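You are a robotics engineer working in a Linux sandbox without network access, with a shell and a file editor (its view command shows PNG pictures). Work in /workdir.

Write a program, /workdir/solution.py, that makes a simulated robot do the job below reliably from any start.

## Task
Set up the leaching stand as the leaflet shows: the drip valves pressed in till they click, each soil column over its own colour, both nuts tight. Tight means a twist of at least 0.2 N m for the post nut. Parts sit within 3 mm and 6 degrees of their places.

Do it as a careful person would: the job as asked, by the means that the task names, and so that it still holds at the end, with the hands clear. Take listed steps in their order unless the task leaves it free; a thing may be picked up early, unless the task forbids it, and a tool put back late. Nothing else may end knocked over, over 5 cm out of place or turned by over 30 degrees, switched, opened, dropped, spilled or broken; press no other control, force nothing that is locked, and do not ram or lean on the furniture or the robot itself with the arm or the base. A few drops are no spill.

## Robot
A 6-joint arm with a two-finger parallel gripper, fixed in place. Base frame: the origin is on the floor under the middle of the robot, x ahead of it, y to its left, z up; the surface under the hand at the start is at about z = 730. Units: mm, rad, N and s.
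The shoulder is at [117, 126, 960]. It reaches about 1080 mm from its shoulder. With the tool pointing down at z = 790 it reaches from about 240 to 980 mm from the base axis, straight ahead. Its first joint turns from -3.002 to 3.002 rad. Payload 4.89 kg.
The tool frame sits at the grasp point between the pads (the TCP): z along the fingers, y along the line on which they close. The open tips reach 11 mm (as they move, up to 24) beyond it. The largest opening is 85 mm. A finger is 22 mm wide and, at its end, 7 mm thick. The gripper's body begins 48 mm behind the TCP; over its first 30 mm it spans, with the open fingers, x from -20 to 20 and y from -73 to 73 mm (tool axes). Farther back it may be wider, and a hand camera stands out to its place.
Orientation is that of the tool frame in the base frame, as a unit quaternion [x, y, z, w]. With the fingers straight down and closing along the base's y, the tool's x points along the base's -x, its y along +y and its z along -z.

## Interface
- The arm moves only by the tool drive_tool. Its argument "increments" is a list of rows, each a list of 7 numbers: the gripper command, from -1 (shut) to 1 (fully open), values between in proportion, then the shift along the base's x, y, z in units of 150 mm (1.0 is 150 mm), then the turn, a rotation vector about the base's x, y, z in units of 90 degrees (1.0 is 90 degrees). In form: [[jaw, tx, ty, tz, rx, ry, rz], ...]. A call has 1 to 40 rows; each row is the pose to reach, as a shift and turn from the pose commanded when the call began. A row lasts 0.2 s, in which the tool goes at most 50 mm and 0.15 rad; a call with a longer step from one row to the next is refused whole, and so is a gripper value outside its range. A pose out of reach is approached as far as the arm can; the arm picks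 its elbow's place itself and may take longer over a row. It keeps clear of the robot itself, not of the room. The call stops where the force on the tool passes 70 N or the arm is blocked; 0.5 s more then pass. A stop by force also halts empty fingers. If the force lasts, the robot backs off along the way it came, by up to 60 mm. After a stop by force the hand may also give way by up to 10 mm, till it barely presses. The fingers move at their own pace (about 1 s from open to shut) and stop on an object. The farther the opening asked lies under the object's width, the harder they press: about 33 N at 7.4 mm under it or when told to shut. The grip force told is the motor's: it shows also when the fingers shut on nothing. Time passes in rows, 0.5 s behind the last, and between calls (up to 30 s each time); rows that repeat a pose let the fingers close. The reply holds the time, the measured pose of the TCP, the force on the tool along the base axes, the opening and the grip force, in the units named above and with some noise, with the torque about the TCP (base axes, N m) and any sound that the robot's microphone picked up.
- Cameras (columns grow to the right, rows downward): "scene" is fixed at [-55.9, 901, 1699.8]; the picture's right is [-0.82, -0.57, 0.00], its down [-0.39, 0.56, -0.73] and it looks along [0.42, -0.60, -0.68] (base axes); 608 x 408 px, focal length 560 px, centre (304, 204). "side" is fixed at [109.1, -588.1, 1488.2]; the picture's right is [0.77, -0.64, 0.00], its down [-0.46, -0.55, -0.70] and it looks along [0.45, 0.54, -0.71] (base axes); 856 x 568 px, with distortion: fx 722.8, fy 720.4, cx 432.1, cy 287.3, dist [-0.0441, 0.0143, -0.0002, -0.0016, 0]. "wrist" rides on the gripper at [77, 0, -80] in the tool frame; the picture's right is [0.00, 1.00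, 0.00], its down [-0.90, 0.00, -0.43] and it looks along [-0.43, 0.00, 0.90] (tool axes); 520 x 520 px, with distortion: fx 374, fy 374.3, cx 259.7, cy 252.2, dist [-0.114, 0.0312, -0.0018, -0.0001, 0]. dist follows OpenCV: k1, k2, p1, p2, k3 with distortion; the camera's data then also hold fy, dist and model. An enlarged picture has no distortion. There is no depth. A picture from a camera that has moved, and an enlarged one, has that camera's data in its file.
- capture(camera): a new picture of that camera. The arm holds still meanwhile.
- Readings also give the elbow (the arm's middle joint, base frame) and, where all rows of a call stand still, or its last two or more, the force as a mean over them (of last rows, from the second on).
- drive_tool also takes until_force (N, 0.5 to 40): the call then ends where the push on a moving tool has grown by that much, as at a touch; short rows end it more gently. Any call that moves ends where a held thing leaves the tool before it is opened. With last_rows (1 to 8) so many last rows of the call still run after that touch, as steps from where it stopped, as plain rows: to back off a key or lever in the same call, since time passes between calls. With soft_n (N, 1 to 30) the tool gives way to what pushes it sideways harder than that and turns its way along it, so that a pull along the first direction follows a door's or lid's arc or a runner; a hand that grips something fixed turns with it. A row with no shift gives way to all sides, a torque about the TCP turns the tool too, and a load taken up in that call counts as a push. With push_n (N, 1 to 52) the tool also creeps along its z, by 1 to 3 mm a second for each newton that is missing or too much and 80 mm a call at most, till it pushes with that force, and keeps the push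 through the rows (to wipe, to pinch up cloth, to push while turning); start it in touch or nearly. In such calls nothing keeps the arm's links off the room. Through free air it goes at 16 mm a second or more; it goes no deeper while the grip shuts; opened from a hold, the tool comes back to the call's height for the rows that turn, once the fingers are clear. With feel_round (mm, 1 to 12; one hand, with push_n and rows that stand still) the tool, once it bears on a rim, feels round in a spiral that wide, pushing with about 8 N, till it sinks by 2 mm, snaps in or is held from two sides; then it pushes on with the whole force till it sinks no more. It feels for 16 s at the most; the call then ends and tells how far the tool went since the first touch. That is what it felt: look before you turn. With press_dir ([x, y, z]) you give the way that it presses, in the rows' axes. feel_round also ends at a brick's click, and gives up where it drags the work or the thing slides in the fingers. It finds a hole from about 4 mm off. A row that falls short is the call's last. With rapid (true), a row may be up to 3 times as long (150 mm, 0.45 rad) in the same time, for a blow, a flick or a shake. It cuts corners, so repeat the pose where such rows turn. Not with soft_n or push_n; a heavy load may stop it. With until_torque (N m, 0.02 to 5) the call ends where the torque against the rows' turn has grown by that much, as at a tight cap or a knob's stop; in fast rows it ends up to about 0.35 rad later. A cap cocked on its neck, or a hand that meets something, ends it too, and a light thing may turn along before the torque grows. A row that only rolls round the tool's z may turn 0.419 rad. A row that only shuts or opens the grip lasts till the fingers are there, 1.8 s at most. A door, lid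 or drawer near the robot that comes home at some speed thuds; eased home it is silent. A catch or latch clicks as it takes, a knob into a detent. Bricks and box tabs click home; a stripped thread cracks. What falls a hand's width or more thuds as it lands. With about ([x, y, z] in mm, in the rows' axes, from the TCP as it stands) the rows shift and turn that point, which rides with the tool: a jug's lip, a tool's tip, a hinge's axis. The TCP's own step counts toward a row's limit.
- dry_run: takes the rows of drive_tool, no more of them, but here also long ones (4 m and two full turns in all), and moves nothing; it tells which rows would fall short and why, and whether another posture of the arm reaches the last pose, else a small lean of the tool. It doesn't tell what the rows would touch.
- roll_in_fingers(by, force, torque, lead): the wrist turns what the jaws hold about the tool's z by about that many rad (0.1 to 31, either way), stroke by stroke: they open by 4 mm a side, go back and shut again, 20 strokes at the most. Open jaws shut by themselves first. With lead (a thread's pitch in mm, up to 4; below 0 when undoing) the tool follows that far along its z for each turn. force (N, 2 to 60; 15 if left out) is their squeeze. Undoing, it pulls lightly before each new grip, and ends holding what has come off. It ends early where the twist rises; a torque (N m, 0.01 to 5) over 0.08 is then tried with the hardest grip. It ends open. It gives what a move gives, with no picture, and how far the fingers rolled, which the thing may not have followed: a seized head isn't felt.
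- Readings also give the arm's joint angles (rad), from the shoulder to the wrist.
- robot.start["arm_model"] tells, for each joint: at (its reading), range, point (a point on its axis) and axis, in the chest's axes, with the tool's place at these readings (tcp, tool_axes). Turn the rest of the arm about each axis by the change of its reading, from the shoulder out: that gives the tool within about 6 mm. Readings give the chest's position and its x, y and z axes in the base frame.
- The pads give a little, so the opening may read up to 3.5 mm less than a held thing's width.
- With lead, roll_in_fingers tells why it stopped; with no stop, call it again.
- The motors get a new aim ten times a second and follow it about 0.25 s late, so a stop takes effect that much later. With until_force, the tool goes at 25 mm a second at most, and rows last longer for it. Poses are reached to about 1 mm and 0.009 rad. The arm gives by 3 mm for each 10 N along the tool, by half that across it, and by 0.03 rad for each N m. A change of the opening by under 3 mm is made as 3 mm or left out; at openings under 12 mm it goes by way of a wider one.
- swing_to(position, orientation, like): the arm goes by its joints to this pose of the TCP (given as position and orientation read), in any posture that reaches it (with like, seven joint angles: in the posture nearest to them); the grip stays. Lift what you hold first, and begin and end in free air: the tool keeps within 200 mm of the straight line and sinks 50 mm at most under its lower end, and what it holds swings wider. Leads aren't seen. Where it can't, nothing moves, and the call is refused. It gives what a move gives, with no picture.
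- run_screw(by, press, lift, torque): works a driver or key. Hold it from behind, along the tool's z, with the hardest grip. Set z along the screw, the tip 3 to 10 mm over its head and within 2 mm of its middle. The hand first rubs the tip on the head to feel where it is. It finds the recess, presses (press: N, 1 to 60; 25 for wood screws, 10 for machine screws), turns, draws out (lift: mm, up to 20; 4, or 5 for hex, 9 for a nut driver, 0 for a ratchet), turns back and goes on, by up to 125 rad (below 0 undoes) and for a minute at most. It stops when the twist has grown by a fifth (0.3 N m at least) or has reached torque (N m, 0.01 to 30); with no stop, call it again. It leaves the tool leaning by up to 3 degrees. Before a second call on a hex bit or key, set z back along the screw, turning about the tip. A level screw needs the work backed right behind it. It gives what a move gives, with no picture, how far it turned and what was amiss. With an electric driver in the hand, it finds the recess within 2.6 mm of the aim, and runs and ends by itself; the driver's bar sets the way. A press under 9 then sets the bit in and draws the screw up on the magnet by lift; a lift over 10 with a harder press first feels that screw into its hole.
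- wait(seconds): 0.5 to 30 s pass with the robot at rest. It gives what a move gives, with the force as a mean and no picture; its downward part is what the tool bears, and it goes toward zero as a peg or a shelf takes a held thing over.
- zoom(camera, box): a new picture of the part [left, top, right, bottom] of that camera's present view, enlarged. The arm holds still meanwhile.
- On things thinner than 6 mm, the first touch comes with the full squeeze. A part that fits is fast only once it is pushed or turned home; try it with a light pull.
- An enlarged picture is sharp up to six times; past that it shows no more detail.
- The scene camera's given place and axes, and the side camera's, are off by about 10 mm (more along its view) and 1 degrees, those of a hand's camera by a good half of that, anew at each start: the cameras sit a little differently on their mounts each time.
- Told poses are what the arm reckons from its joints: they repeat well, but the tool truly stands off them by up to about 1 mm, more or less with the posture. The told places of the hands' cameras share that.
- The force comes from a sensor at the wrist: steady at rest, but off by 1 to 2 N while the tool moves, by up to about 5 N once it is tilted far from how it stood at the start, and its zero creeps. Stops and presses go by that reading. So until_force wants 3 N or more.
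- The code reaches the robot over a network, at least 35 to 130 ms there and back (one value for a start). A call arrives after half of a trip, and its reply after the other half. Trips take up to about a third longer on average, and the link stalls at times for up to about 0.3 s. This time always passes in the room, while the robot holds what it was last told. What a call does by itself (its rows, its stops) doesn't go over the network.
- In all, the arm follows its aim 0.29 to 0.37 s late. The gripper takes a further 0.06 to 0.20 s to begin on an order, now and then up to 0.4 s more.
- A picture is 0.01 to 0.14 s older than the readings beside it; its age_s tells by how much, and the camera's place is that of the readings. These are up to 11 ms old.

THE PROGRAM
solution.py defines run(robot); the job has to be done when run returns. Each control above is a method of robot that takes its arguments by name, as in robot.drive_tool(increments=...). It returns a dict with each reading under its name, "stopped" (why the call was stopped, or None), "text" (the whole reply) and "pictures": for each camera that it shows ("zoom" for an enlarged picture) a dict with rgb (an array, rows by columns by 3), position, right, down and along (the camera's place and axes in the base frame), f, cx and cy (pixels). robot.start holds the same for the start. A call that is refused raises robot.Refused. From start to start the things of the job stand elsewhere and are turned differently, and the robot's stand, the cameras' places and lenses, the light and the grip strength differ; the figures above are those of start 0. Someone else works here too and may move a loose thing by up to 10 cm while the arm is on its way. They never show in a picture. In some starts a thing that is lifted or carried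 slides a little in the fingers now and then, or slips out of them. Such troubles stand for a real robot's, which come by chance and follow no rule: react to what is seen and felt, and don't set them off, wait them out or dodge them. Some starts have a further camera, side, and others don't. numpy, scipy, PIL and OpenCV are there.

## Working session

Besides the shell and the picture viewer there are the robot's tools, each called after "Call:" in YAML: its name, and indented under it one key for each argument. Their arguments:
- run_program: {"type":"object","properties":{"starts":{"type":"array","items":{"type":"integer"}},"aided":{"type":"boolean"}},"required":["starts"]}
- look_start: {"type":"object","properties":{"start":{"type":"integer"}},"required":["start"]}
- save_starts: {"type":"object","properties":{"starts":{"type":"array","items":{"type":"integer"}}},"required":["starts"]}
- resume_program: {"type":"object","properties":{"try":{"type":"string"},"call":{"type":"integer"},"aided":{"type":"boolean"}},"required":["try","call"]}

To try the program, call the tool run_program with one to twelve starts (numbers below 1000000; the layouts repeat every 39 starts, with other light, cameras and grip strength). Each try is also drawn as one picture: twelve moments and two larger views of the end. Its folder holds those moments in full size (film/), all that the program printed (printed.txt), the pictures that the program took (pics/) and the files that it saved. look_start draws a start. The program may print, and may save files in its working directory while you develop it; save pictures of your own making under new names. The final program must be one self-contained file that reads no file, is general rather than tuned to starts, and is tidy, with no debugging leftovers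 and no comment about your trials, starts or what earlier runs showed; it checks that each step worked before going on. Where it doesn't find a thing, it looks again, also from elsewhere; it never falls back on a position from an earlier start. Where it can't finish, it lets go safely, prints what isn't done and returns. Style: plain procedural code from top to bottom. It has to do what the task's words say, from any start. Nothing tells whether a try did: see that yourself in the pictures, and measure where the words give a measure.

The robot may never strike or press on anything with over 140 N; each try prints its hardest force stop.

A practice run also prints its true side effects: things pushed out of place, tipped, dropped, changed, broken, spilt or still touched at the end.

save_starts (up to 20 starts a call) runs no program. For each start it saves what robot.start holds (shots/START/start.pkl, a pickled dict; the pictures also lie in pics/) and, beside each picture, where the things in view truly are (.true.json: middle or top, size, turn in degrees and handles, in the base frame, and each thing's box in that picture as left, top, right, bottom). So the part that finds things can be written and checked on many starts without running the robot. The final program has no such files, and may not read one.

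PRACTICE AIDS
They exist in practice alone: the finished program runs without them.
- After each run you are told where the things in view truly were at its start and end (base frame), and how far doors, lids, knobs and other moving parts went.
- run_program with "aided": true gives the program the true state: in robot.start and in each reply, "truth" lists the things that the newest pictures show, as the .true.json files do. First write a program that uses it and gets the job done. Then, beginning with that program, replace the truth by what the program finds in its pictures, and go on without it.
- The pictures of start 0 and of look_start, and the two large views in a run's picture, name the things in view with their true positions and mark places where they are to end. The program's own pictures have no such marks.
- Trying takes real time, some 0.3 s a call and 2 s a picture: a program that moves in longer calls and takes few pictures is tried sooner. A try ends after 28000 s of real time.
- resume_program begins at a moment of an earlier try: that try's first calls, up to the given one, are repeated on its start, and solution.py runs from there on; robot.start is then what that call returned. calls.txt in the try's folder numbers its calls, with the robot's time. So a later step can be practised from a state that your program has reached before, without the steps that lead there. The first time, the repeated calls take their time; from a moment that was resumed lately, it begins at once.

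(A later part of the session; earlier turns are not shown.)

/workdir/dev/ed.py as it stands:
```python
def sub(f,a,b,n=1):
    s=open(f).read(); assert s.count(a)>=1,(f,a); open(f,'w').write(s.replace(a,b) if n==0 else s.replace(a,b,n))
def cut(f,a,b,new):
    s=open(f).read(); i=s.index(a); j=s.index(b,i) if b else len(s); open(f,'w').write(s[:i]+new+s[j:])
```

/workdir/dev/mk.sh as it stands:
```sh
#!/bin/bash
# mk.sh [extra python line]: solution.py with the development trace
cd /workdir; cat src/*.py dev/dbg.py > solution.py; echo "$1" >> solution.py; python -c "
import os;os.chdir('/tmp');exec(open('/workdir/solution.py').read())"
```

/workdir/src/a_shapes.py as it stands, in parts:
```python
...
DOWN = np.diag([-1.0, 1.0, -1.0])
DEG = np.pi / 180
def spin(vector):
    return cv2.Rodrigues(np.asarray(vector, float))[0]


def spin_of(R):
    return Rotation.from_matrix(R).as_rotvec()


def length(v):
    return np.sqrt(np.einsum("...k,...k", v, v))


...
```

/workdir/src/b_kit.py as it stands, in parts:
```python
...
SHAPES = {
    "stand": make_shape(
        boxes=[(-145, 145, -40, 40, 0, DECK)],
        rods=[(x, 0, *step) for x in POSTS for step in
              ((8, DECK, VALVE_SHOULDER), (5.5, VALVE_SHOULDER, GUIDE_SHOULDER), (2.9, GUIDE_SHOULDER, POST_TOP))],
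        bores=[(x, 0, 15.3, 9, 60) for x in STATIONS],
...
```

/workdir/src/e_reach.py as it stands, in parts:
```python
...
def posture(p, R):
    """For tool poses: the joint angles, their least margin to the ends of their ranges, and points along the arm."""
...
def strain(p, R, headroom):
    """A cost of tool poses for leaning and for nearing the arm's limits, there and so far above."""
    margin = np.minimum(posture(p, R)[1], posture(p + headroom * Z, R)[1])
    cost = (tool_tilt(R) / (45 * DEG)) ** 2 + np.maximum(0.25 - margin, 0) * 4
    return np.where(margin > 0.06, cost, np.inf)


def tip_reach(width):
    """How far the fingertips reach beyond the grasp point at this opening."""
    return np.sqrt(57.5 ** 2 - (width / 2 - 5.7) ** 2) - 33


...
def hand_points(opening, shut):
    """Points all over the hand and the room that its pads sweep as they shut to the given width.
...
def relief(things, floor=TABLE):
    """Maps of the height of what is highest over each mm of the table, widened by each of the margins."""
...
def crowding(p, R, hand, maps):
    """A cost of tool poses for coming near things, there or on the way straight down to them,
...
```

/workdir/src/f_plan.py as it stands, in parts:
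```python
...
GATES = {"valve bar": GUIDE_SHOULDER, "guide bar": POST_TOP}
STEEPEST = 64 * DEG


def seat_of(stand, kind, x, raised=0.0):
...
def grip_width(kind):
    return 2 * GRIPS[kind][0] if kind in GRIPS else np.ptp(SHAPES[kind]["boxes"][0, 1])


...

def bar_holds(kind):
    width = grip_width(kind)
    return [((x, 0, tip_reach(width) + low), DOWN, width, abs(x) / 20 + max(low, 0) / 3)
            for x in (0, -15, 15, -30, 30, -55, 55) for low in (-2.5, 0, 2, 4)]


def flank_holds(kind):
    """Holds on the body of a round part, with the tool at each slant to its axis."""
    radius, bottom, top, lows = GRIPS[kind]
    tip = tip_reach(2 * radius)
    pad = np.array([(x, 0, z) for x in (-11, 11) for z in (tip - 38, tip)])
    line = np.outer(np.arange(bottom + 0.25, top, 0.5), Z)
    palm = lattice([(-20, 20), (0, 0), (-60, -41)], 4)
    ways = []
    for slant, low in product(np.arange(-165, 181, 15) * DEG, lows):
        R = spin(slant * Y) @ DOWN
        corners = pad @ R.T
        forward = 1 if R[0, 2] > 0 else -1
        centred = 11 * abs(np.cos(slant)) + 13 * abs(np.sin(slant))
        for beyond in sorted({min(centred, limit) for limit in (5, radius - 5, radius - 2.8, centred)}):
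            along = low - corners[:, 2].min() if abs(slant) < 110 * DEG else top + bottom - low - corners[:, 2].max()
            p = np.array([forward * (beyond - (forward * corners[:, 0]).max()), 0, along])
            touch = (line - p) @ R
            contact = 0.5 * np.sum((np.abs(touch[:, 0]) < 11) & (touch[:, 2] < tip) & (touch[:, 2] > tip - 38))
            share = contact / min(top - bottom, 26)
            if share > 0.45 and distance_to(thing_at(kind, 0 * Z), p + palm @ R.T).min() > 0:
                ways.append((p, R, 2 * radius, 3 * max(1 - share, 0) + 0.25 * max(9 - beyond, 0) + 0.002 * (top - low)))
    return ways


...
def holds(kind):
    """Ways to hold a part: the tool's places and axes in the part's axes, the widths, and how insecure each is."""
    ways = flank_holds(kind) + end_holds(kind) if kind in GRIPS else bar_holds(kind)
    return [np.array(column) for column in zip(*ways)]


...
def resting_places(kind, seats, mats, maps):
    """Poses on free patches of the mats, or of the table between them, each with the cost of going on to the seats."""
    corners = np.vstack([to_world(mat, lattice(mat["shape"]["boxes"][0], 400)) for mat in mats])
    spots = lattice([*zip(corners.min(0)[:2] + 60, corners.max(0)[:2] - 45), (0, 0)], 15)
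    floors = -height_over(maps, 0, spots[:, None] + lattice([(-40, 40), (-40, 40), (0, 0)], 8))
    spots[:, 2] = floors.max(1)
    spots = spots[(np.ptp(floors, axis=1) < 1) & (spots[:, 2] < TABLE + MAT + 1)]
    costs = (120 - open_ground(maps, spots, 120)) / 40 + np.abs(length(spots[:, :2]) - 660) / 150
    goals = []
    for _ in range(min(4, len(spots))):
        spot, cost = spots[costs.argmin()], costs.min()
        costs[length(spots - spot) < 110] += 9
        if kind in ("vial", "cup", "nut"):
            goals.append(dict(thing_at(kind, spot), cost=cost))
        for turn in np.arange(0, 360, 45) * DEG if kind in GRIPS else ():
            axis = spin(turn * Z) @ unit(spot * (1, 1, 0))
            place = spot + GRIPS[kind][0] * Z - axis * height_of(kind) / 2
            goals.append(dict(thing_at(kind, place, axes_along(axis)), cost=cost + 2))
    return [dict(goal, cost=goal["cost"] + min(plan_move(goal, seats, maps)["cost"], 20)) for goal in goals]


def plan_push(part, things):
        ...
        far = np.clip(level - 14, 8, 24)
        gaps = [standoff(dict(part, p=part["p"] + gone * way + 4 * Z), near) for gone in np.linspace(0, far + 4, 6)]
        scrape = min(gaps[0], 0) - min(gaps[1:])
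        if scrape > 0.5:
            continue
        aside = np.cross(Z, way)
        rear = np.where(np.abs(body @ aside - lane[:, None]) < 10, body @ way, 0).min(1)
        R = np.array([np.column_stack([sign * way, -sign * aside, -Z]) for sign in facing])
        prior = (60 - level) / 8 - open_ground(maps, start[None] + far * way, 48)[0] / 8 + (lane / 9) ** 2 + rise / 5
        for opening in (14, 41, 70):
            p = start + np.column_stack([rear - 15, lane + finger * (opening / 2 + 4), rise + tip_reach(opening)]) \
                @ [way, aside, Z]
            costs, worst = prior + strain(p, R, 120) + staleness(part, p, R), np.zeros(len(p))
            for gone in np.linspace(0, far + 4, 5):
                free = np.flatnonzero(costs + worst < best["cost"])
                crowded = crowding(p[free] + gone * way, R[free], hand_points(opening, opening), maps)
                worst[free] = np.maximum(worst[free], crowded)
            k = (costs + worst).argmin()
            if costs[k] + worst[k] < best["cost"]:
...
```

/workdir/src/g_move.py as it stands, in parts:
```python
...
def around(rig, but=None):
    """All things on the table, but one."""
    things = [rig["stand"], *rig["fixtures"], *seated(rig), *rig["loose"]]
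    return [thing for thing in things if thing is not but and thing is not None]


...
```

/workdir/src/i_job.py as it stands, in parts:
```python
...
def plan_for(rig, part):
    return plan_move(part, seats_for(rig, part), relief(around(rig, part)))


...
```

```bash
cd /workdir; ls runs/035_start29/*.pkl | grep rig; cat dev/dbg.py | head -150; cat dev/ed.py; cat dev/res.sh
```

```text
runs/035_start29/rig0114.pkl
runs/035_start29/rig0156.pkl
runs/035_start29/rig0198.pkl
runs/035_start29/rig0237.pkl
runs/035_start29/rig0292.pkl
runs/035_start29/rig0319.pkl
runs/035_start29/rig0345.pkl
runs/035_start29/rig0363.pkl
runs/035_start29/rig0389.pkl
runs/035_start29/rig0416.pkl
runs/035_start29/rig0447.pkl
runs/035_start29/rig0476.pkl


# ---- development trace
import time as _t, pickle as _pk, traceback as _tb
np.set_printoptions(precision=1,suppress=True,linewidth=200)
_D={'n':0,'t':0,'truth':None,'depth':0,'last':None,'views':0}
_log=open('trace.txt','w')
def _P(*a): print('%4d %5.0f'%(_D['n'],_D['t']),'  '*_D['depth'],*a,file=_log,flush=True)
def _s(x):
    if isinstance(x,dict) and 'kind' in x: return '<%s %s ax%s m%.2f s%.2f%s>'%(x['kind'],middle(x),np.round(x['R'][:,2]*100).astype(int),x.get('merit',0),x.get('support',0),_tr(x))
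    if isinstance(x,dict) and 'robot' in x: return ''
    if isinstance(x,dict) and 'opening' in x: return '{c%.1f p%s tilt%d o%d}'%(x['cost'],x['p'],tool_tilt(x['R'])/DEG,x['opening'])
    if isinstance(x,(list,dict)): return '[%d]'%len(x)
    if isinstance(x,(float,np.floating)): return '%.1f'%x
    return str(x)
def _tr(x):
    T=_D['truth']
    if not T: return ''
    T=T['things'] if isinstance(T,dict) else T
    c=[np.array(t['centre'])-middle(x) for t in T if t['name'].endswith(x['kind']) and 'centre' in t]
    if not c or x['kind'] not in KIT: return ''
    d=min(c,key=length)
    return ' T%s'%d if length(d)<30 else ' T-'
_note=note
def note(rig,reply):
    _note(rig,reply); _D['rig']=rig
    if reply is not rig['robot'].start: _D['n']+=1
    _D['t']=reply['t']; _D['truth']=reply.get('truth') or _D['truth']
    extra=[l for l in reply['text'].split('\n') if l and not l.startswith(('chest','elbow','joint','orientation','t:','position','contact_force','ft_torque','width','grasp_force','mean force','truth','stops so far','hardest press'))]
    extra=[('stop' if 'as much as was asked' in l else l[:170]) for l in extra if 'pics/' not in l]
    if extra and not reply['pictures']: _P('   .',rig['p'],'F',rig['force'],'w',rig['width'],' | '.join(extra))
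    _D['end']=[l for l in reply['text'].split('\n') if l.startswith('hardest press')] or _D.get('end')
    if 'heard: snap' in reply['text']: _P('   before',_D['last'],_D['end'])
    _D['last']=(rig['p'],rig['force'])
    return reply
def _wrap(name,pre=False):
    f=globals()[name]
    def g(*a,**k):
        if pre: _P(name,*[_s(x) for x in a]); _D['depth']+=1
        try: r=f(*a,**k)
        finally: _D['depth']-=pre
        if not pre or r is not None: _P(name,*([] if pre else [_s(x) for x in a]),'->',_s(r))
        return r
    globals()[name]=g
for _n in ('fit_one','pick','thread_bar','put_down','insert','push','shift_aside','make_room','press_valve','tighten_nut','finish_seat','survey','search_near','relocate_stand','review'): _wrap(_n,True)
_confirm=confirm
def confirm(rig,part,views):
    r=_confirm(rig,part,views)
    if len(views)==2 or not r: _P('confirm',_s(r) if r else 'LOST '+_s(part))
    return r
_lower=lower
def lower(rig,p,force):
    r=_lower(rig,p,force)
    if r>2.5: _P('lower short %.1f'%r,p)
    return r
_lift=lift
def lift(rig,h):
    r=_lift(rig,h)
    if not r: _P('LIFT FAILED')
    return r
_settle=settle
def settle(rig,p,R):
    r=_settle(rig,p,R)
    if not r: _P('SETTLE FAILED',p,rig['p'])
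    return r
_las=look_at_seat
def look_at_seat(rig,kind,x):
    r=_las(rig,kind,x); _P('seat',kind,x,*((r['p']-seat_of(rig['stand'],kind,x)['p'],'tilt %.1f s%.2f'%(tilt_of(r['R'])/DEG,r['support']),_tr(r)) if r else ('EMPTY',))); return r
def _strip(o):
    if isinstance(o,dict): return {k:_strip(v) for k,v in o.items() if k not in('robot','tones','unexplained','uncovered') and not(k=='shape' and o['kind']!='fingers')}
    if isinstance(o,list): return [_strip(v) for v in o]
    return o
_look=look
def look(rig,target,half):
    v=_look(rig,target,half); d=_strip(v); d['rgb']=cv2.imencode('.png',v['rgb'])[1] if _SAVE else None
    _pk.dump(dict(view=d,rig=_strip(rig),truth=_D['truth']),open('v%04d.pkl'%_D['n'],'wb')); return v
_travel=travel
def travel(rig,p,R):
    r=_travel(rig,p,R)
    if not r: _P('TRAVEL FAILED',rig['p'],p,tool_tilt(R)/DEG)
    return r
_fit=fit
def fit(thing,views,*a,**k):
    r=_fit(thing,views,*a,**k); who=_tb.extract_stack(limit=2)[0].name
    if who in('seat_shift','relocate_stand') or who=='still_there' and (r['support']<.35 or length(middle(r)-middle(thing))>1.5) or who=='follow_mats' and length(r['p']-thing['p'])>2: _P(' fit',thing['kind'],'d',middle(r)-middle(thing),'rot',spin_of(r['R']@thing['R'].T)/DEG,'s%.2f'%r['support'])
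    return r
_lal=look_at_load
def look_at_load(rig):
    h=rig['held']; r=_lal(rig); g=rig['held']; T=_tr(carried(rig))
    _P('load d',middle(g)-middle(h),'rot %.1f'%(spin_of(g['R']@h['R'].T)[1]/DEG),'s%.2f'%g['support'],T); return r
_stock=take_stock
def take_stock(rig,views,least):
    t0=_t.time(); _D['depth']+=1; old=[middle(x) for x in rig['loose']]; _stock(rig,views,least)
    for x in rig['loose']:
        if all(length(middle(x)-o)>3 for o in old): _P('new',_s(x))
    _P('missing',missing(rig),'cpu %d'%(_t.time()-t0)); _D['depth']-=1
_ms=measure_stand
def measure_stand(rig):
    _ms(rig); _P('stand',rig['stand']['p'],spin_of(rig['stand']['R'])/DEG,'s%.2f'%rig['stand']['support'],'err',rig['error'][:3],rig['error'][3:]*1000,rig['white'])
_f1=fit_one
def fit_one(rig,kind):
    k=(kind,len(rig['filled'])); _D[k]=_D.get(k,0)+1
    if _D[k]>_PATIENCE: raise RuntimeError('dev patience')
    _pk.dump(_strip(rig),open('rig%04d.pkl'%_D['n'],'wb'))
    if kind==_STOP: raise RuntimeError('dev stop')
    return _f1(rig,kind)
def _unstrip(o):
    if isinstance(o,dict):
        d={k:_unstrip(v) for k,v in o.items()}
        if d.get('kind') in SHAPES: d['shape']=SHAPES[d['kind']]
        return d
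    return [_unstrip(v) for v in o] if isinstance(o,list) else o
_asm=assemble
def assemble(rig):
    global measure_stand,survey
    if _RESUME:
        import base64
        old=_unstrip(_pk.loads(base64.b64decode(_RESUME))); rig.update({k:old[k] for k in old if k not in('p','R','width','force')}); sv=survey
        rig['robot'].start.setdefault('pictures',{})['wrist']=rig['robot'].capture(camera='wrist')['pictures']['wrist']
        measure_stand=lambda rig:None
        def survey(rig): globals()['survey']=sv
    _asm(rig)
_ds=do_step
def do_step(rig,kind):
    if empty_places(rig,kind): _ds(rig,kind)
_run=run
def run(robot):
    t0=_t.time(); z=robot.zoom
    def zoom(**k):
        r=z(**k); _D['n']+=1; _D['truth']=r.get('truth'); return r
    robot.zoom=zoom
    try: _run(robot)
    except Exception: _P(_tb.format_exc()); print(_tb.format_exc()[-600:])
    print('calls',_D['n'],'sim',_D['t'],'real',int(_t.time()-t0),'cpu',int(_t.process_time()),_D.get('end'))
_SAVE=True; _RESUME=None; _PATIENCE=8; _STOP=None
def sub(f,a,b,n=1):
    s=open(f).read(); assert s.count(a)>=1,(f,a); open(f,'w').write(s.replace(a,b) if n==0 else s.replace(a,b,n))
def cut(f,a,b,new):
    s=open(f).read(); i=s.index(a); j=s.index(b,i) if b else len(s); open(f,'w').write(s[:i]+new+s[j:])
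#!/bin/bash
# res.sh run_start call [extra]: solution.py that resumes from that saved state
/workdir/dev/mk.sh "_RESUME='$(base64 -w0 /workdir/runs/$1/rig$(printf %04d $2).pkl)'; $3"
```

```bash
cd /workdir; cat src/g_move.py src/b_kit.py
```

```text
# ---------------------------------------------------------------- moving
# The rig is a dict with the robot, its last readings and all that is known of the table.

CRUISE_FLOOR = TABLE + 95
GIVE = 0.12  # mm that the tool is moved aside for each N that pushes it sideways


def note(rig, reply):
    rig.update(p=np.array(reply["position"], float), R=Rotation.from_quat(reply["orientation"]).as_matrix(),
               width=reply["width"], force=np.array(reply.get("mean force", reply["contact_force"]), float))
    return reply


def seated(rig):
    return [seat_of(rig["stand"], kind, x) for kind, x in rig["filled"]]


def around(rig, but=None):
    """All things on the table, but one."""
    things = [rig["stand"], *rig["fixtures"], *seated(rig), *rig["loose"]]
    return [thing for thing in things if thing is not but and thing is not None]


def skyline(rig):
    """The maps that the hand cruises over; they allow for parts in all the seats that are being filled."""
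    due = [seat_of(rig["stand"], kind, x, SEATS[kind][2]) for kind, x in rig["due"]]
    return relief(around(rig) + due, CRUISE_FLOOR)


def carried(rig):
    return dict(rig["held"], p=to_world(rig, rig["held"]["p"]), R=rig["R"] @ rig["held"]["R"])


def loaded_hand(rig):
    if not rig["held"]:
        return hand_points(85, 10)
    width = rig["held"]["width"]
    load = to_world(rig["held"], skin(rig["held"]["kind"]))
    return np.vstack([hand_points(width, width), np.insert(load, 3, 0, 1)])


def follow(rig, p, R, **options):
    """Drives the tool through the poses, one for each row, till a call is stopped."""
    for first in range(0, len(p), 22):
        shifts = (p[first:first + 22] - rig["p"]) / 150
        turns = spin_of(R[first:first + 22] @ rig["R"].T) / (90 * DEG)
        rows = np.insert(np.hstack([shifts, turns]), 0, rig["opening"] / 42.5 - 1, 1)
        reply = note(rig, rig["robot"].drive_tool(increments=rows.tolist(), **options))
        if reply["stopped"] or length(rig["p"] - p[:first + 22][-1]) > 7:
            break
    return reply


def move(rig, p, R=None, step=40, rest=0, **options):
    """Drives the tool straight to a pose, so many mm a row, and rests there for so many rows."""
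    turn = spin_of(R @ rig["R"].T) if R is not None else np.zeros(3)
    count = int(max(length(p - rig["p"]) / step, length(turn) / 0.12)) + 1
    shares = np.minimum(np.arange(1, count + rest + 1) / count, 1)
    return follow(rig, rig["p"] + np.outer(shares, p - rig["p"]),
                  np.array([spin(share * turn) @ rig["R"] for share in shares]), **options)


def settle(rig, p, R):
    """Brings the tool to a pose in free air as exactly as the arm can; tells whether the way was free."""
    for _ in range(4):
        if move(rig, p, R, step=5, rest=1, until_force=10)["stopped"]:
            return False
        if length((rig["p"] - p)[:2]) < 0.5 and length(spin_of(R @ rig["R"].T)) < 0.005:
            break
    return length(rig["p"] - p) < 3


def set_grip(rig, opening):
    rig["opening"] = opening
    move(rig, rig["p"], rest=3)


def route(start, end, hand, maps):
    """The lowest way by the joints, from above one tool pose to above another, that keeps the hand over all things."""
    p, R = np.array([start[0], end[0]]), np.array([start[1], end[1]])
    for level in (WIDE, ROOMY):
        least = np.maximum(14 - air_under(p, R, hand, maps, level), 0)
        for extra in sorted(product((0, 15, 35, 60, 90, 130, 180), repeat=2), key=sum):
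            joints, margin, _ = posture(p + np.outer(least + extra, Z), R)
            if margin.min() > -0.02 and air_under(*tool_poses(np.linspace(*joints, 40)), hand, maps, level).min() > 8:
                places, axes = tool_poses(np.linspace(*joints, 600))
                turned = length(spin_of(axes[1:] @ axes[:-1].transpose(0, 2, 1)))
                rows = np.r_[0, np.cumsum(np.maximum(length(np.diff(places, axis=0)) / 38, turned / 0.115))]
                picked = np.searchsorted(rows, np.linspace(0, rows[-1], int(rows[-1]) + 2))
                return places[picked], axes[picked]
    return None


def travel(rig, p, R):
    """Takes the tool up and across to a place straight above the given pose, or at it where that is high enough."""
    hand, maps = loaded_hand(rig), skyline(rig)
    start, hub = (rig["p"], rig["R"]), (np.array([500, (rig["p"][1] + p[1]) / 2, 1080]), DOWN)
    legs = [route(start, (p, R), hand, maps)]
    if not all(legs):
        legs = [route(start, hub, hand, maps), route(hub, (p, R), hand, maps)]
    if not all(legs):
        return False
    for places, axes in legs:
        if length(places[0] - rig["p"]) > 3 and move(rig, places[0], axes[0], step=30)["stopped"]:
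            return False
        if length(places[0] - rig["p"]) > 9 or follow(rig, places[1:], axes[1:])["stopped"]:
            return False
    return length(places[-1] - rig["p"]) < 9


def lower(rig, p, force):
    """Lowers the tool to a place or till it is held up, giving way sideways; tells how far short it stays."""
    unloaded = rig["force"]
    move(rig, p, step=1.5, rest=1, until_force=force)
    for _ in range(6):
        height = rig["p"][2]
        if height < p[2] + 2.5:
            break
        move(rig, rig["p"], rest=2)
        give = GIVE * (rig["force"] - unloaded)[:2]
        move(rig, np.r_[rig["p"][:2] + give, p[2]], step=1.5, rest=1, until_force=force)
        if rig["p"][2] > height - 0.4:
            break
    return rig["p"][2] - p[2]


TABLE = 730.0
MAT = 8.0
COLOURS = ("red", "yellow", "green", "blue")
STATIONS = (-82.5, -27.5, 27.5, 82.5)
POSTS = (-130.0, 130.0)
DECK, VALVE_SHOULDER, GUIDE_SHOULDER, POST_TOP = 22.0, 72.0, 135.0, 155.0
LEAFLET_LEAN = spin(30 * DEG * Y)
LEAFLET_PATCHES = (-48.5, -83.5, -118.5, -153.5)
SOCKETS = (("valve", -44, 10), ("column", 111, MAT))
MAT_TINTS = [(x, y, MAT, "slate") for x in range(-140, 141, 20) for y in (-110, -70, -30)]

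SHAPES = {
    "stand": make_shape(
        boxes=[(-145, 145, -40, 40, 0, DECK)],
        rods=[(x, 0, *step) for x in POSTS for step in
              ((8, DECK, VALVE_SHOULDER), (5.5, VALVE_SHOULDER, GUIDE_SHOULDER), (2.9, GUIDE_SHOULDER, POST_TOP))],
        bores=[(x, 0, 15.3, 9, 60) for x in STATIONS],
        rings=[(x, 0, 16.8, DECK) for x in STATIONS],
        sunk=[(x, 0, 15.3, DECK - 1.5) for x in STATIONS],
        lines=rectangle(-145, 145, -40, 40, DECK, 5)
        + [line for x in STATIONS for line in rectangle(x - 18, x + 18, -40, -24, DECK, 1)[1:]],
        tints=[(x + dx, -32, DECK, colour) for x, colour in zip(STATIONS, COLOURS) for dx in range(-14, 15, 4)]),
    "holder mat": make_shape(
        boxes=[(-149, 149, -120, 120, 0, MAT)],
        rods=[(x, y, r, MAT, top) for y in STATIONS for x, r, top in ((-44, 9.5, 26), (111, 17.6, 38))],
        bores=[(x, y, r, MAT, 70) for y in STATIONS for x, r in ((-44, 4.3), (111, 12.5))],
        rings=[(x, y, r, top) for y in STATIONS
               for x, r, top in ((-44, 9.5, 26), (-44, 4.3, 26), (111, 17.6, 38), (111, 12.5, 38))],
        lines=rectangle(-149, 149, -120, 120, MAT, 5), tints=MAT_TINTS, step=5),
    "rail mat": make_shape(
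        boxes=[(-149, 149, -120, 120, 0, MAT)] + [(x - 4, x + 4, -11, 111, MAT, 15) for x in (-56, 56)],
        lines=rectangle(-149, 149, -120, 120, MAT, 5)
        + [line for x in (-56, 56) for line in rectangle(x - 4, x + 4, -11, 111, 15)], tints=MAT_TINTS, step=5),
    "leaflet": make_shape(
        boxes=[(0, 60, -210, 210, 0, 297)],
        lines=[(0, -200, z, 0, 200, z) for z in (0, 8.5, 100, 181.5)] + [(0, y, 9, 0, y, 260) for y in (-209, 0, 209)]
        + [(0, -9, z, 0, -192, z) for z in (23, 76)],
        tints=[(0, y + dy, 29, colour) for y, colour in zip(LEAFLET_PATCHES, COLOURS) for dy in range(-8, 9, 2)],
        step=5),
    "valve bar": make_shape(
        boxes=[(-145, 145, -18, 18, 0, 12)],
        sunk=[(x, 0, 4.1, 10.9) for x in STATIONS] + [(x, 0, 5.8, 10.8) for x in POSTS],
        lines=rectangle(-100, 100, -16.1, -12.8, 12) + rectangle(-100, 100, 12.8, 16.1, 12)
        + [(k * 103, y, 12, k * 139, y, 12) for k in (-1, 1) for y in (-18, 18)]
        + [(x, -12, 12, x, 12, 12) for x in (-145, 145)]),
    "guide bar": make_shape(
        boxes=[(-145, 145, -20, 20, 0, 10)],
        sunk=[(x, 0, 12.3, 8.8) for x in STATIONS] + [(x, 0, 3.3, 8.8) for x in POSTS],
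        lines=rectangle(-145, 145, -20, 20, 10, 5)),
    "vial": make_shape(rods=[(0, 0, 15, 0, 55)], sunk=[(0, 0, 15.1, 51)], step=2.0,
                       rings=[(0, 0, 14.9, 1.2), (0, 0, 15.2, 44), (0, 0, 13, 55), (0, 0, 15, 55)]),
    "valve": turned_shape([(4, 0, 16), (10, 16, 32), (8.5, 32, 42)],
                          [(3, 0.1), (9.9, 16.1), (9.9, 31.9), (8.4, 41.9), (5.2, 42)],
                          [(8.5, 20, "orange"), (6, 27, "orange")]),
    "nut": turned_shape([(8.5, 0, 5.5), (13.5, 5.5, 15)], [(13.5, 5.5), (13.1, 15), (3.9, 15), (8.5, 0), (3.9, 0)],
                        [(7, 10, "dark"), (11, 10, "dark")]),
    "column": turned_shape([(3, 0, 8), (12, 8, 83)], [(3, 0), (12, 8), (12, 43), (12, 83), (10, 83)],
                           [(8, z, "sleeve") for z in (50, 63, 78)]),
    "cup": turned_shape([(9.5, 0, 10), (18, 10, 40)], [(8, 0), (18, 10), (18, 40), (16, 40)]),
}
KIT = {"column": 4, "valve": 4, "cup": 4, "nut": 2, "vial": 4, "valve bar": 1, "guide bar": 1}


def is_round(thing):
    return not len(thing["shape"]["boxes"])


def height_of(kind):
    shape = SHAPES[kind]
    return max([*shape["rods"][:, 4], *shape["boxes"][:, 2, 1]])


def middle(thing):
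    return thing["p"] + (thing["R"][:, 2] * height_of(thing["kind"]) / 2 if thing["kind"] in KIT else 0)


def turned_over(part):
    return dict(part, p=2 * middle(part) - part["p"], R=part["R"] @ DOWN)


def signed_distance(gaps):
    return length(np.maximum(gaps, 0)) + np.minimum(gaps.max(-1), 0)


def rod_distance(local, x, y, r, z0, z1):
    radial = np.hypot(local[..., 0] - x, local[..., 1] - y) - r
    return signed_distance(np.stack([radial, np.abs(local[..., 2] - (z0 + z1) / 2) - (z1 - z0) / 2], -1))


def distance_to(thing, points):
    """How far points are from the thing's surface; below zero inside it."""
    shape, local = thing["shape"], to_local(thing, points)
    nearest = np.min([signed_distance(np.abs(local - box.mean(1)) - np.ptp(box, axis=1) / 2) for box in shape["boxes"]]
                     + [rod_distance(local, *rod) for rod in shape["rods"]], axis=0)
    return np.max([nearest] + [-rod_distance(local, *bore) for bore in shape["bores"]], axis=0)


def lattice(box, step):
    return np.array(list(product(*[np.linspace(a, b, int(np.ceil((b - a) / step)) + 1) for a, b in box])))


@lru_cache(None)
def skin(kind):
    """Points all over a part, in its own axes."""
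    shape = SHAPES[kind]
    return np.vstack([lattice(box, 12) for box in shape["boxes"]]
                     + [circle(x, y, r, z, 6)[0] for x, y, r, z0, z1 in shape["rods"]
                        for z, in lattice([(z0, z1)], 10)])


def lowest(thing):
    return to_world(thing, skin(thing["kind"]))[:, 2].min()
```

```bash
mkdir -p /workdir/tmp; cd /workdir/tmp; cat > ld.py <<'E'
import glob,pickle,time
exec(''.join(open(f).read() for f in sorted(glob.glob('/workdir/src/*.py'))))
np.set_printoptions(precision=2,suppress=True,linewidth=200)
def un(o):
    if isinstance(o,dict):
        d={k:un(v) for k,v in o.items()}
        if d.get('kind') in SHAPES: d['shape']=SHAPES[d['kind']]
        return d
    return [un(v) for v in o] if isinstance(o,list) else o
def load(run,n): return un(pickle.load(open('/workdir/runs/%s/rig%04d.pkl'%(run,n),'rb')))
E
cat > t1.py <<'E'
exec(open('ld.py').read())
rig=load('035_start29',292)
bar=[p for p in rig['loose'] if p['kind']=='valve bar'][0]
print(bar['p'],bar['R'])
for f in rig['fixtures']: print(f['kind'],f['p'],spin_of(f['R'])/DEG)
maps=relief(around(rig,bar))
for lean in (0,15,30):
  for x in (0,-30,-55):
    for flip in (0,1):
        Rl=spin(-lean*DEG*Y)@spin(flip*np.pi*Z)@DOWN
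        s=1 if bar['R'][0,0]>0 else -1
        Rb=bar['R']@spin((s<0)*np.pi*Z)
        R=(Rb@Rl)[None]; p=(bar['p']+Rb@np.array([x,0,24]))[None]
        print(lean,x,flip,R[0,:,2],posture(p,R)[0],posture(p+120*Z,R)[1],strain(p,R,120),crowding(p,R,hand_points(47,36),maps))
E
python t1.py; cat /workdir/src/h_look.py
```

```text
[901.26 399.13 738.92] [[-0.97 -0.25  0.06]
 [ 0.25 -0.97 -0.03]
 [ 0.06 -0.01  1.  ]]
leaflet [960.05  53.24 731.  ] [-1.36 29.98  5.06]
holder mat [ 749.55 -199.77  729.98] [-0.    0.    0.07]
rail mat [755.14 409.87 730.  ] [-0.  -0.  -5.9]
0 0 0 [-0.06  0.03 -1.  ] [[0.29 1.51 0.   1.46 1.53 0.54]] [-0.3] [inf] [2.]
0 0 1 [-0.06  0.03 -1.  ] [[ 0.29  1.51  0.    1.46  1.53 -2.6 ]] [-0.3] [inf] [2.]
0 -30 0 [-0.06  0.03 -1.  ] [[0.3  1.39 0.25 1.59 1.53 0.56]] [-0.3] [inf] [0.]
0 -30 1 [-0.06  0.03 -1.  ] [[ 0.3   1.39  0.25  1.59  1.53 -2.58]] [-0.3] [inf] [0.]
0 -55 0 [-0.06  0.03 -1.  ] [[0.32 1.27 0.5  1.72 1.53 0.57]] [-0.02] [inf] [0.]
0 -55 1 [-0.06  0.03 -1.  ] [[ 0.32  1.27  0.5   1.72  1.53 -2.57]] [-0.02] [inf] [0.]
15 0 0 [ 0.19 -0.04 -0.98] [[0.32 1.28 0.55 2.   1.67 0.57]] [0.13] [0.55] [inf]
15 0 1 [ 0.19 -0.04 -0.98] [[ 0.32  1.28  0.55  2.    1.67 -2.57]] [0.13] [0.55] [inf]
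15 -30 0 [ 0.19 -0.04 -0.98] [[0.34 1.19 0.73 2.09 1.67 0.59]] [0.33] [0.06] [0.]
15 -30 1 [ 0.19 -0.04 -0.98] [[ 0.34  1.19  0.73  2.09  1.67 -2.55]] [0.33] [0.06] [0.]
15 -55 0 [ 0.19 -0.04 -0.98] [[0.36 1.13 0.85 2.15 1.68 0.61]] [0.46] [0.06] [0.]
15 -55 1 [ 0.19 -0.04 -0.98] [[ 0.36  1.13  0.85  2.15  1.68 -2.54]] [0.43] [0.06] [0.]
30 0 0 [ 0.43 -0.1  -0.9 ] [[0.36 1.2  0.83 2.42 1.82 0.57]] [0.49] [0.35] [inf]
30 0 1 [ 0.43 -0.1  -0.9 ] [[ 0.36  1.2   0.83  2.42  1.82 -2.57]] [0.4] [0.35] [inf]
30 -30 0 [ 0.43 -0.1  -0.9 ] [[0.38 1.14 0.95 2.48 1.83 0.59]] [0.61] [0.35] [inf]
30 -30 1 [ 0.43 -0.1  -0.9 ] [[ 0.38  1.14  0.95  2.48  1.83 -2.55]] [0.42] [0.35] [inf]
30 -55 0 [ 0.43 -0.1  -0.9 ] [[0.4  1.09 1.04 2.52 1.84 0.61]] [0.71] [0.35] [0.]
30 -55 1 [ 0.43 -0.1  -0.9 ] [[ 0.4   1.09  1.04  2.52  1.84 -2.53]] [0.44] [0.35] [0.]
# ---------------------------------------------------------------- looking

SIGHT = unit(np.array([-0.19, 0, 0.98]))
VIEW_AXES = np.array([spin(lean * DEG * way) @ spin(yaw * DEG * Z) @ DOWN for yaw in range(0, 360, 45)
                      for lean in (0, 14, 28, 42) for way in circle(0, 0, 1, 0, 1)[0][:12 if lean else 1]])


def look(rig, target, half):
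    """A view, from where the hand is, of what lies within so many mm of the target."""
    lens = rig["robot"].start["pictures"]["wrist"]
    side = len(lens["rgb"])
    local = (to_local(rig, target) - CAMERA_PLACE) @ CAMERA_AXES
    scale = lens["f"] / max(local[2], 40)
    size = int(np.clip(half * scale, 45, side // 2))
    centre = np.clip(local[:2] * scale + (lens["cx"], lens["cy"]), size, side - size).astype(int)
    reply = rig["robot"].zoom(camera="wrist", box=np.r_[centre - size, centre + size].tolist())
    shape = make_shape(boxes=finger_boxes(rig["width"])[:6])
    fingers = {"kind": "fingers", "shape": shape, "p": rig["p"], "R": rig["R"]}
    return dict(make_view(reply["pictures"]["zoom"], rig["error"]), veils=[fingers], white=rig["white"])


def go_and_look(rig, target, distance, half, slant, yaw=None, earlier=(), thing=None):
    """A view of the target from about the given distance, slant and yaw of the hand: from another side than the
    earlier views, and from where the thing is least hidden."""
    stretch = np.repeat([1, 1.2, 1.5], len(VIEW_AXES))
    R = np.tile(VIEW_AXES, (3, 1, 1))
    sights = R @ SIGHT
    eyes = target - distance * stretch[:, None] * sights
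    p = eyes - R @ CAMERA_PLACE
    costs = strain(p, R, 0) + 5 * stretch + ((np.arccos(-sights[:, 2]) / DEG - slant) / 15) ** 2
    if yaw is None:
        costs += 0.4 * length(posture(p, R)[0] - posture(rig["p"], rig["R"])[0])
    else:
        costs += 4 * length(R[..., 0] + spin(yaw * DEG * Z) @ X)
    for view in earlier:
        costs += 8 * np.maximum(1 - length(sights - unit(target - view["eye"])) / 0.85, 0)
    order = np.argsort(costs)[:min(300, np.isfinite(costs).sum())]
    order = order[air_under(p[order], R[order], loaded_hand(rig), skyline(rig), WIDE) > 8][:60]
    if thing:
        others = neighbours(around(rig), thing, 120)
        costs[order] -= [8 * len(outline(thing, eyes[k], others)[0]) / len(outline(thing, eyes[k])[0]) for k in order]
    for k in sorted(order, key=costs.item)[:4]:
        if travel(rig, p[k], R[k]):
            move(rig, p[k], R[k], rest=1)
            break
    view = look(rig, target, half)
    view["veils"] += [carried(rig)] if rig["held"] else []
    return view


def close_views(rig, thing, half):
    views = []
    for _ in range(2):
        views.append(go_and_look(rig, middle(thing), 2 * half + 70, half, 35, earlier=views, thing=thing))
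    return views


def wide_views(rig, centre, xs, ys, slant):
    """Views of a grid of places round the centre."""
    places = [(x, y, 0) for k, y in enumerate(ys) for x in xs[::-1 if k % 2 else 1]]
    return [go_and_look(rig, np.r_[centre[:2], TABLE + 20] + place, 390, 175, slant, 0) for place in places]


def find_stand(rig):
    """Searches the table, from its middle outward, for the stand."""
    views = []
    for xs, ys in (((640,), (-20, 140)), ((500, 780), (-40, 160)), ((500, 760), (-260, 380))):
        views += wide_views(rig, np.zeros(3), xs, ys, 11)
        guesses = guess_flat("stand", [explain(view, []) for view in views], TABLE, 4)
        stand = max((judge(guess, views, []) for guess in guesses), key=lambda thing: tint_shares(thing, views)[None])
        if stand["merit"] > 0.1 and tint_shares(stand, views)[None] > 0.3:
            return stand
    raise RuntimeError("the stand wasn't found")


def measure_stand(rig):
    """Finds the stand, and by views of it from all round the error of the camera's mount and the tones of white."""
    rig["stand"], views = find_stand(rig), []
    for yaw, slant, distance in ((0, 10, 200), (-45, 25, 220), (-90, 40, 330), (-135, 10, 290),
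                                 (0, 50, 380), (90, 40, 330), (135, 15, 380), (135, 10, 200)):
        views.append(go_and_look(rig, rig["stand"]["p"] + DECK * Z, distance, 170, slant, yaw))
        rig["stand"], rig["error"] = calibrate(rig["stand"], rig["error"], views)
    if rig["stand"]["support"] < 0.3:
        raise RuntimeError("the stand couldn't be measured")
    deck = to_world(rig["stand"], [(x, 28, DECK) for x in STATIONS])
    rig["white"] = np.median(np.vstack([sample(view["tones"], project(view, deck)[0]) for view in views]), axis=0)


def relocate_stand(rig):
    """Measures the stand anew, searching for it if it has gone, and gives the views of it."""
    for lost in (False, True):
        rig["stand"] = find_stand(rig) if lost else rig["stand"]
        views = [go_and_look(rig, rig["stand"]["p"] + DECK * Z, 330, 175, slant, yaw)
                 for yaw, slant in ((90, 30), (0, 35), (0, 5), (-90, 30))]
        stand = fit(rig["stand"], views, seated(rig), (7, 4, 2.5, 1.5, 1.2), ON_TABLE)
        if stand["support"] > 0.28:
            rig["stand"] = stand
            break
    return views


def find_fixtures(rig, views):
    """Finds the leaflet and the two mats; one that the views don't show stays as it was known."""
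    fresh = [explain(view, [rig["stand"]]) for view in views]
    for kind, rest in (("leaflet", TABLE + 1), ("holder mat", TABLE), ("rail mat", TABLE)):
        former = [fixture for fixture in rig["fixtures"] if fixture["kind"] == kind]
        rig["fixtures"] = [fixture for fixture in rig["fixtures"] if fixture["kind"] != kind]
        guesses = [guess for guess in guess_flat(kind, fresh, rest, 8)
                   if all(length(guess["p"] - mat["p"]) > 200 for mat in mats_of(rig) if "mat" in kind)]
        rig["fixtures"] += accept(former + guesses, views, around(rig), {kind: 1}, 0.2) or former


def follow_mats(rig, views):
    """Keeps up with mats that have slid, and with the parts that ride on them."""
    for mat in mats_of(rig):
        slid = fit(mat, views, around(rig, mat), (14, 9, 5, 3, 1.5), ON_TABLE)
        if slid["support"] > max(0.35, support(mat, views, around(rig, mat)) + 0.12) and coverage(mat, views) > 0.3:
            for part in rig["loose"]:
                if (np.abs(to_local(mat, middle(part))) < mat["shape"]["boxes"][0, :, 1])[:2].all():
                    part.update(p=to_world(slid, to_local(mat, part["p"])), R=slid["R"] @ mat["R"].T @ part["R"])
            mat.update(slid)


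def mats_of(rig):
    return [fixture for fixture in rig["fixtures"] if "mat" in fixture["kind"]]


def missing(rig):
    counts = {kind: count - sum(thing["kind"] == kind for thing in around(rig)) for kind, count in KIT.items()}
    return {kind: count for kind, count in counts.items() if count > 0}


def forget(rig, part):
    rig["loose"] = [other for other in rig["loose"] if other is not part]


def confirm(rig, part, views):
    """Fits a loose part anew, also upside down or rolled aside, and gives it.
    Where the views don't bear it out, it is forgotten."""
    forget(rig, part)
    side = axes_along(part["R"][:, 2])[:, 1]
    rolled = [moved(part, shift * side, turn * Z, middle(part)) for shift in (-12, -5, 5, 12) for turn in (-0.15, 0.15)]
    guesses = [part, turned_over(part), *rolled] if is_round(part) else [part]
    best = max((judge(guess, views, around(rig)) for guess in guesses), key=lambda thing: thing["merit"])
    if best["merit"] < 0.24:
        return None
    rig["loose"].append(best)
    return best


def take_stock(rig, views, least):
    """Checks the loose parts that the views show well, and searches the views for those that are missing."""
    follow_mats(rig, views)
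    for part in list(rig["loose"]):
        if is_round(part) and len(showing(views, part, 50)) > 1:
            confirm(rig, part, views)
    rig["loose"] += find_parts(views, around(rig), missing(rig), least)


def survey(rig):
    """Looks over the whole table: first from above, on later calls from other places and farther afield."""
    xs, ys, slant = (((-160, -40, 80, 200), range(435, -436, -145), 11),
                     ((-230, -90, 50, 190, 300), range(-560, 561, 160), 25))[rig["surveys"] % 2]
    rig["surveys"] += 1
    views = wide_views(rig, rig["stand"]["p"], xs, ys, slant)
    find_fixtures(rig, views)
    take_stock(rig, views, 0.2)


def search_near(rig, place):
    take_stock(rig, wide_views(rig, place, (-65, 65), (-70, 70), 11), 0.3)


def look_at_seat(rig, kind, x):
    """The part of the kind that is in or near a seat, as it sits; None if there is none."""
    seat = seat_of(rig["stand"], kind, x)
    views = close_views(rig, seat, 90 if is_round(seat) else 160)
    guesses = [seat, seat_of(rig["stand"], kind, x, 7), turned_over(seat)][:3 if kind in ("vial", "nut") else 2]
    play = (3, 3, 5, 0.1, 0.1, 0.01) if is_round(seat) else (3, 3, 5, 0.002, 0.02, 0.02)
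    fits = [fit(guess, views, around(rig), (5, 2.5, 1.5), play, seat["R"]) for guess in guesses]
    part = max(fits, key=lambda part: part["support"] + 0.04 * (part is fits[0]))
    return part if part["support"] > 0.28 else None
```

```bash
cd /workdir; cat > tmp/e1.py <<'E'
exec(open('/workdir/dev/ed.py').read())
f='/workdir/src/f_plan.py'
cut(f,'def bar_holds(kind):','def flank_holds','''def bar_holds(kind):
    """Holds across a bar; the tool leans along it to reach one that lies far out."""
    width, ways = grip_width(kind), []
    for lean, x, low in product(np.radians([0, -13, 13, -24, 24]), (0, -15, 15, -30, 30, -55, 55), (-2.5, 0, 2, 4)):
        R = spin(lean * Y) @ DOWN
        p = (x, 0, low + 11 * abs(np.sin(lean))) - tip_reach(width) * R[:, 2]
        ways.append((p, R, width, abs(x) / 20 + max(low, 0) / 3 + 30 * lean ** 2))
    return ways


''')
sub(f,'''+ (lane / 9) ** 2 + rise / 5
''','''+ (lane / 9) ** 2 + rise / 5
        prior += max(abs(length((start + far * way)[:2]) - HANDY_REACH) - 220, 0) / 8
''')
sub(f,'length(spots[:, :2]) - 660)','length(spots[:, :2]) - HANDY_REACH)')
sub(f,'STEEPEST = 64 * DEG\n','STEEPEST = 64 * DEG\nHANDY_REACH = 660\n')
E
python tmp/e1.py; cd tmp; cat > t2.py <<'E'
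exec(open('ld.py').read())
for n in (292,476):
  rig=load('035_start29',n)
  for kind in ('valve bar','guide bar'):
    bar=[p for p in rig['loose'] if p['kind']==kind][0]
    t=time.time(); pl=plan_for(rig,bar)
    print(kind,bar['p'],pl['cost'],time.time()-t)
    if pl['cost']<np.inf: print(pl['grasp']['p'],pl['grasp']['R'][:,2],pl['grasp']['opening'],holds(kind)[0][pl['grasp']['hold']],pl['release']['p'],pl['release']['R'][:,2],pl['release']['R'][:,0])
E
python t2.py; cd /workdir; for d in runs/0{2[5-9],3[0-4]}_*; do s=${d##*start}; echo "$((s%39)) $d $(grep -h -m1 -E 'set up|Stopped' $d/printed.txt | cut -c1-40)"; done | sort -n | awk '{printf "%s:%s:%s ", $1, substr($2,6), ($3=="The"?"ok":"NO")} END {print ""}'
```

```text
valve bar [901.26 399.13 738.92] 2.5404935650627825 0.34610939025878906
[897.65 399.78 764.24] [ 0.16 -0.03 -0.99] 54.0 [ 5.21  0.   25.05] [730.74  49.47 827.1 ] [ 0.21  0.07 -0.97] [0.92 0.31 0.22]
guide bar [764.35 496.86 744.98] 1.1180278446292156 0.16212749481201172
[749.33 497.75 767.65] [ 0.    0.03 -1.  ] 58.0 [-15.     0.    22.69] [721.47  46.34 887.74] [-0.  0. -1.] [-0.95 -0.32  0.  ]
valve bar [918.37 416.29 739.61] 6.221403847550782 0.07951164245605469
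[910.82 418.85 765.73] [ 0.34 -0.11 -0.93] 54.0 [ 9.42  0.   25.64] [726.75  48.12 827.69] [ 0.39  0.13 -0.91] [0.87 0.29 0.41]
guide bar [764.35 496.86 744.98] 0.36802784462921545 0.09863567352294922
[764.26 496.27 765.17] [ 0.    0.03 -1.  ] 58.0 [ 0.    0.   20.19] [735.68  51.14 885.24] [-0.  0. -1.] [-0.95 -0.32  0.  ]
0:033_start39:ok 1:033_start40:ok 2:030_start41:ok 3:030_start42:NO 3:031_start42:NO 3:033_start81:ok 4:032_start43:NO 4:033_start82:ok 5:033_start44:ok 6:030_start45:ok 7:030_start46:ok 7:033_start85:ok 8:030_start47:ok 9:033_start48:ok 10:030_start49:ok 11:032_start50:ok 12:030_start51:ok 13:032_start52:ok 14:033_start53:ok 15:032_start54:ok 16:033_start55:ok 17:025_start17:NO 17:026_start17:NO 17:027_start17:NO 17:028_start17:NO 17:032_start56:ok 18:032_start57:ok 19:032_start58:ok 20:032_start59:ok 22:029_start22:NO 23:030_start62:ok 24:030_start63:ok 25:032_start64:ok 26:034_start26:ok 27:034_start27:ok 28:034_start28:ok 29:034_start29:NO 30:034_start30:ok 31:034_start31:ok 32:034_start32:ok 33:034_start33:ok 34:034_start34:ok 35:034_start35:ok 
```

```bash
cd /workdir; dev/mk.sh; df -h /workdir | tail -1; du -sh runs
```

```text
/dev/vda        252G  8.4G   73G  11% /
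5.8G	runs
```

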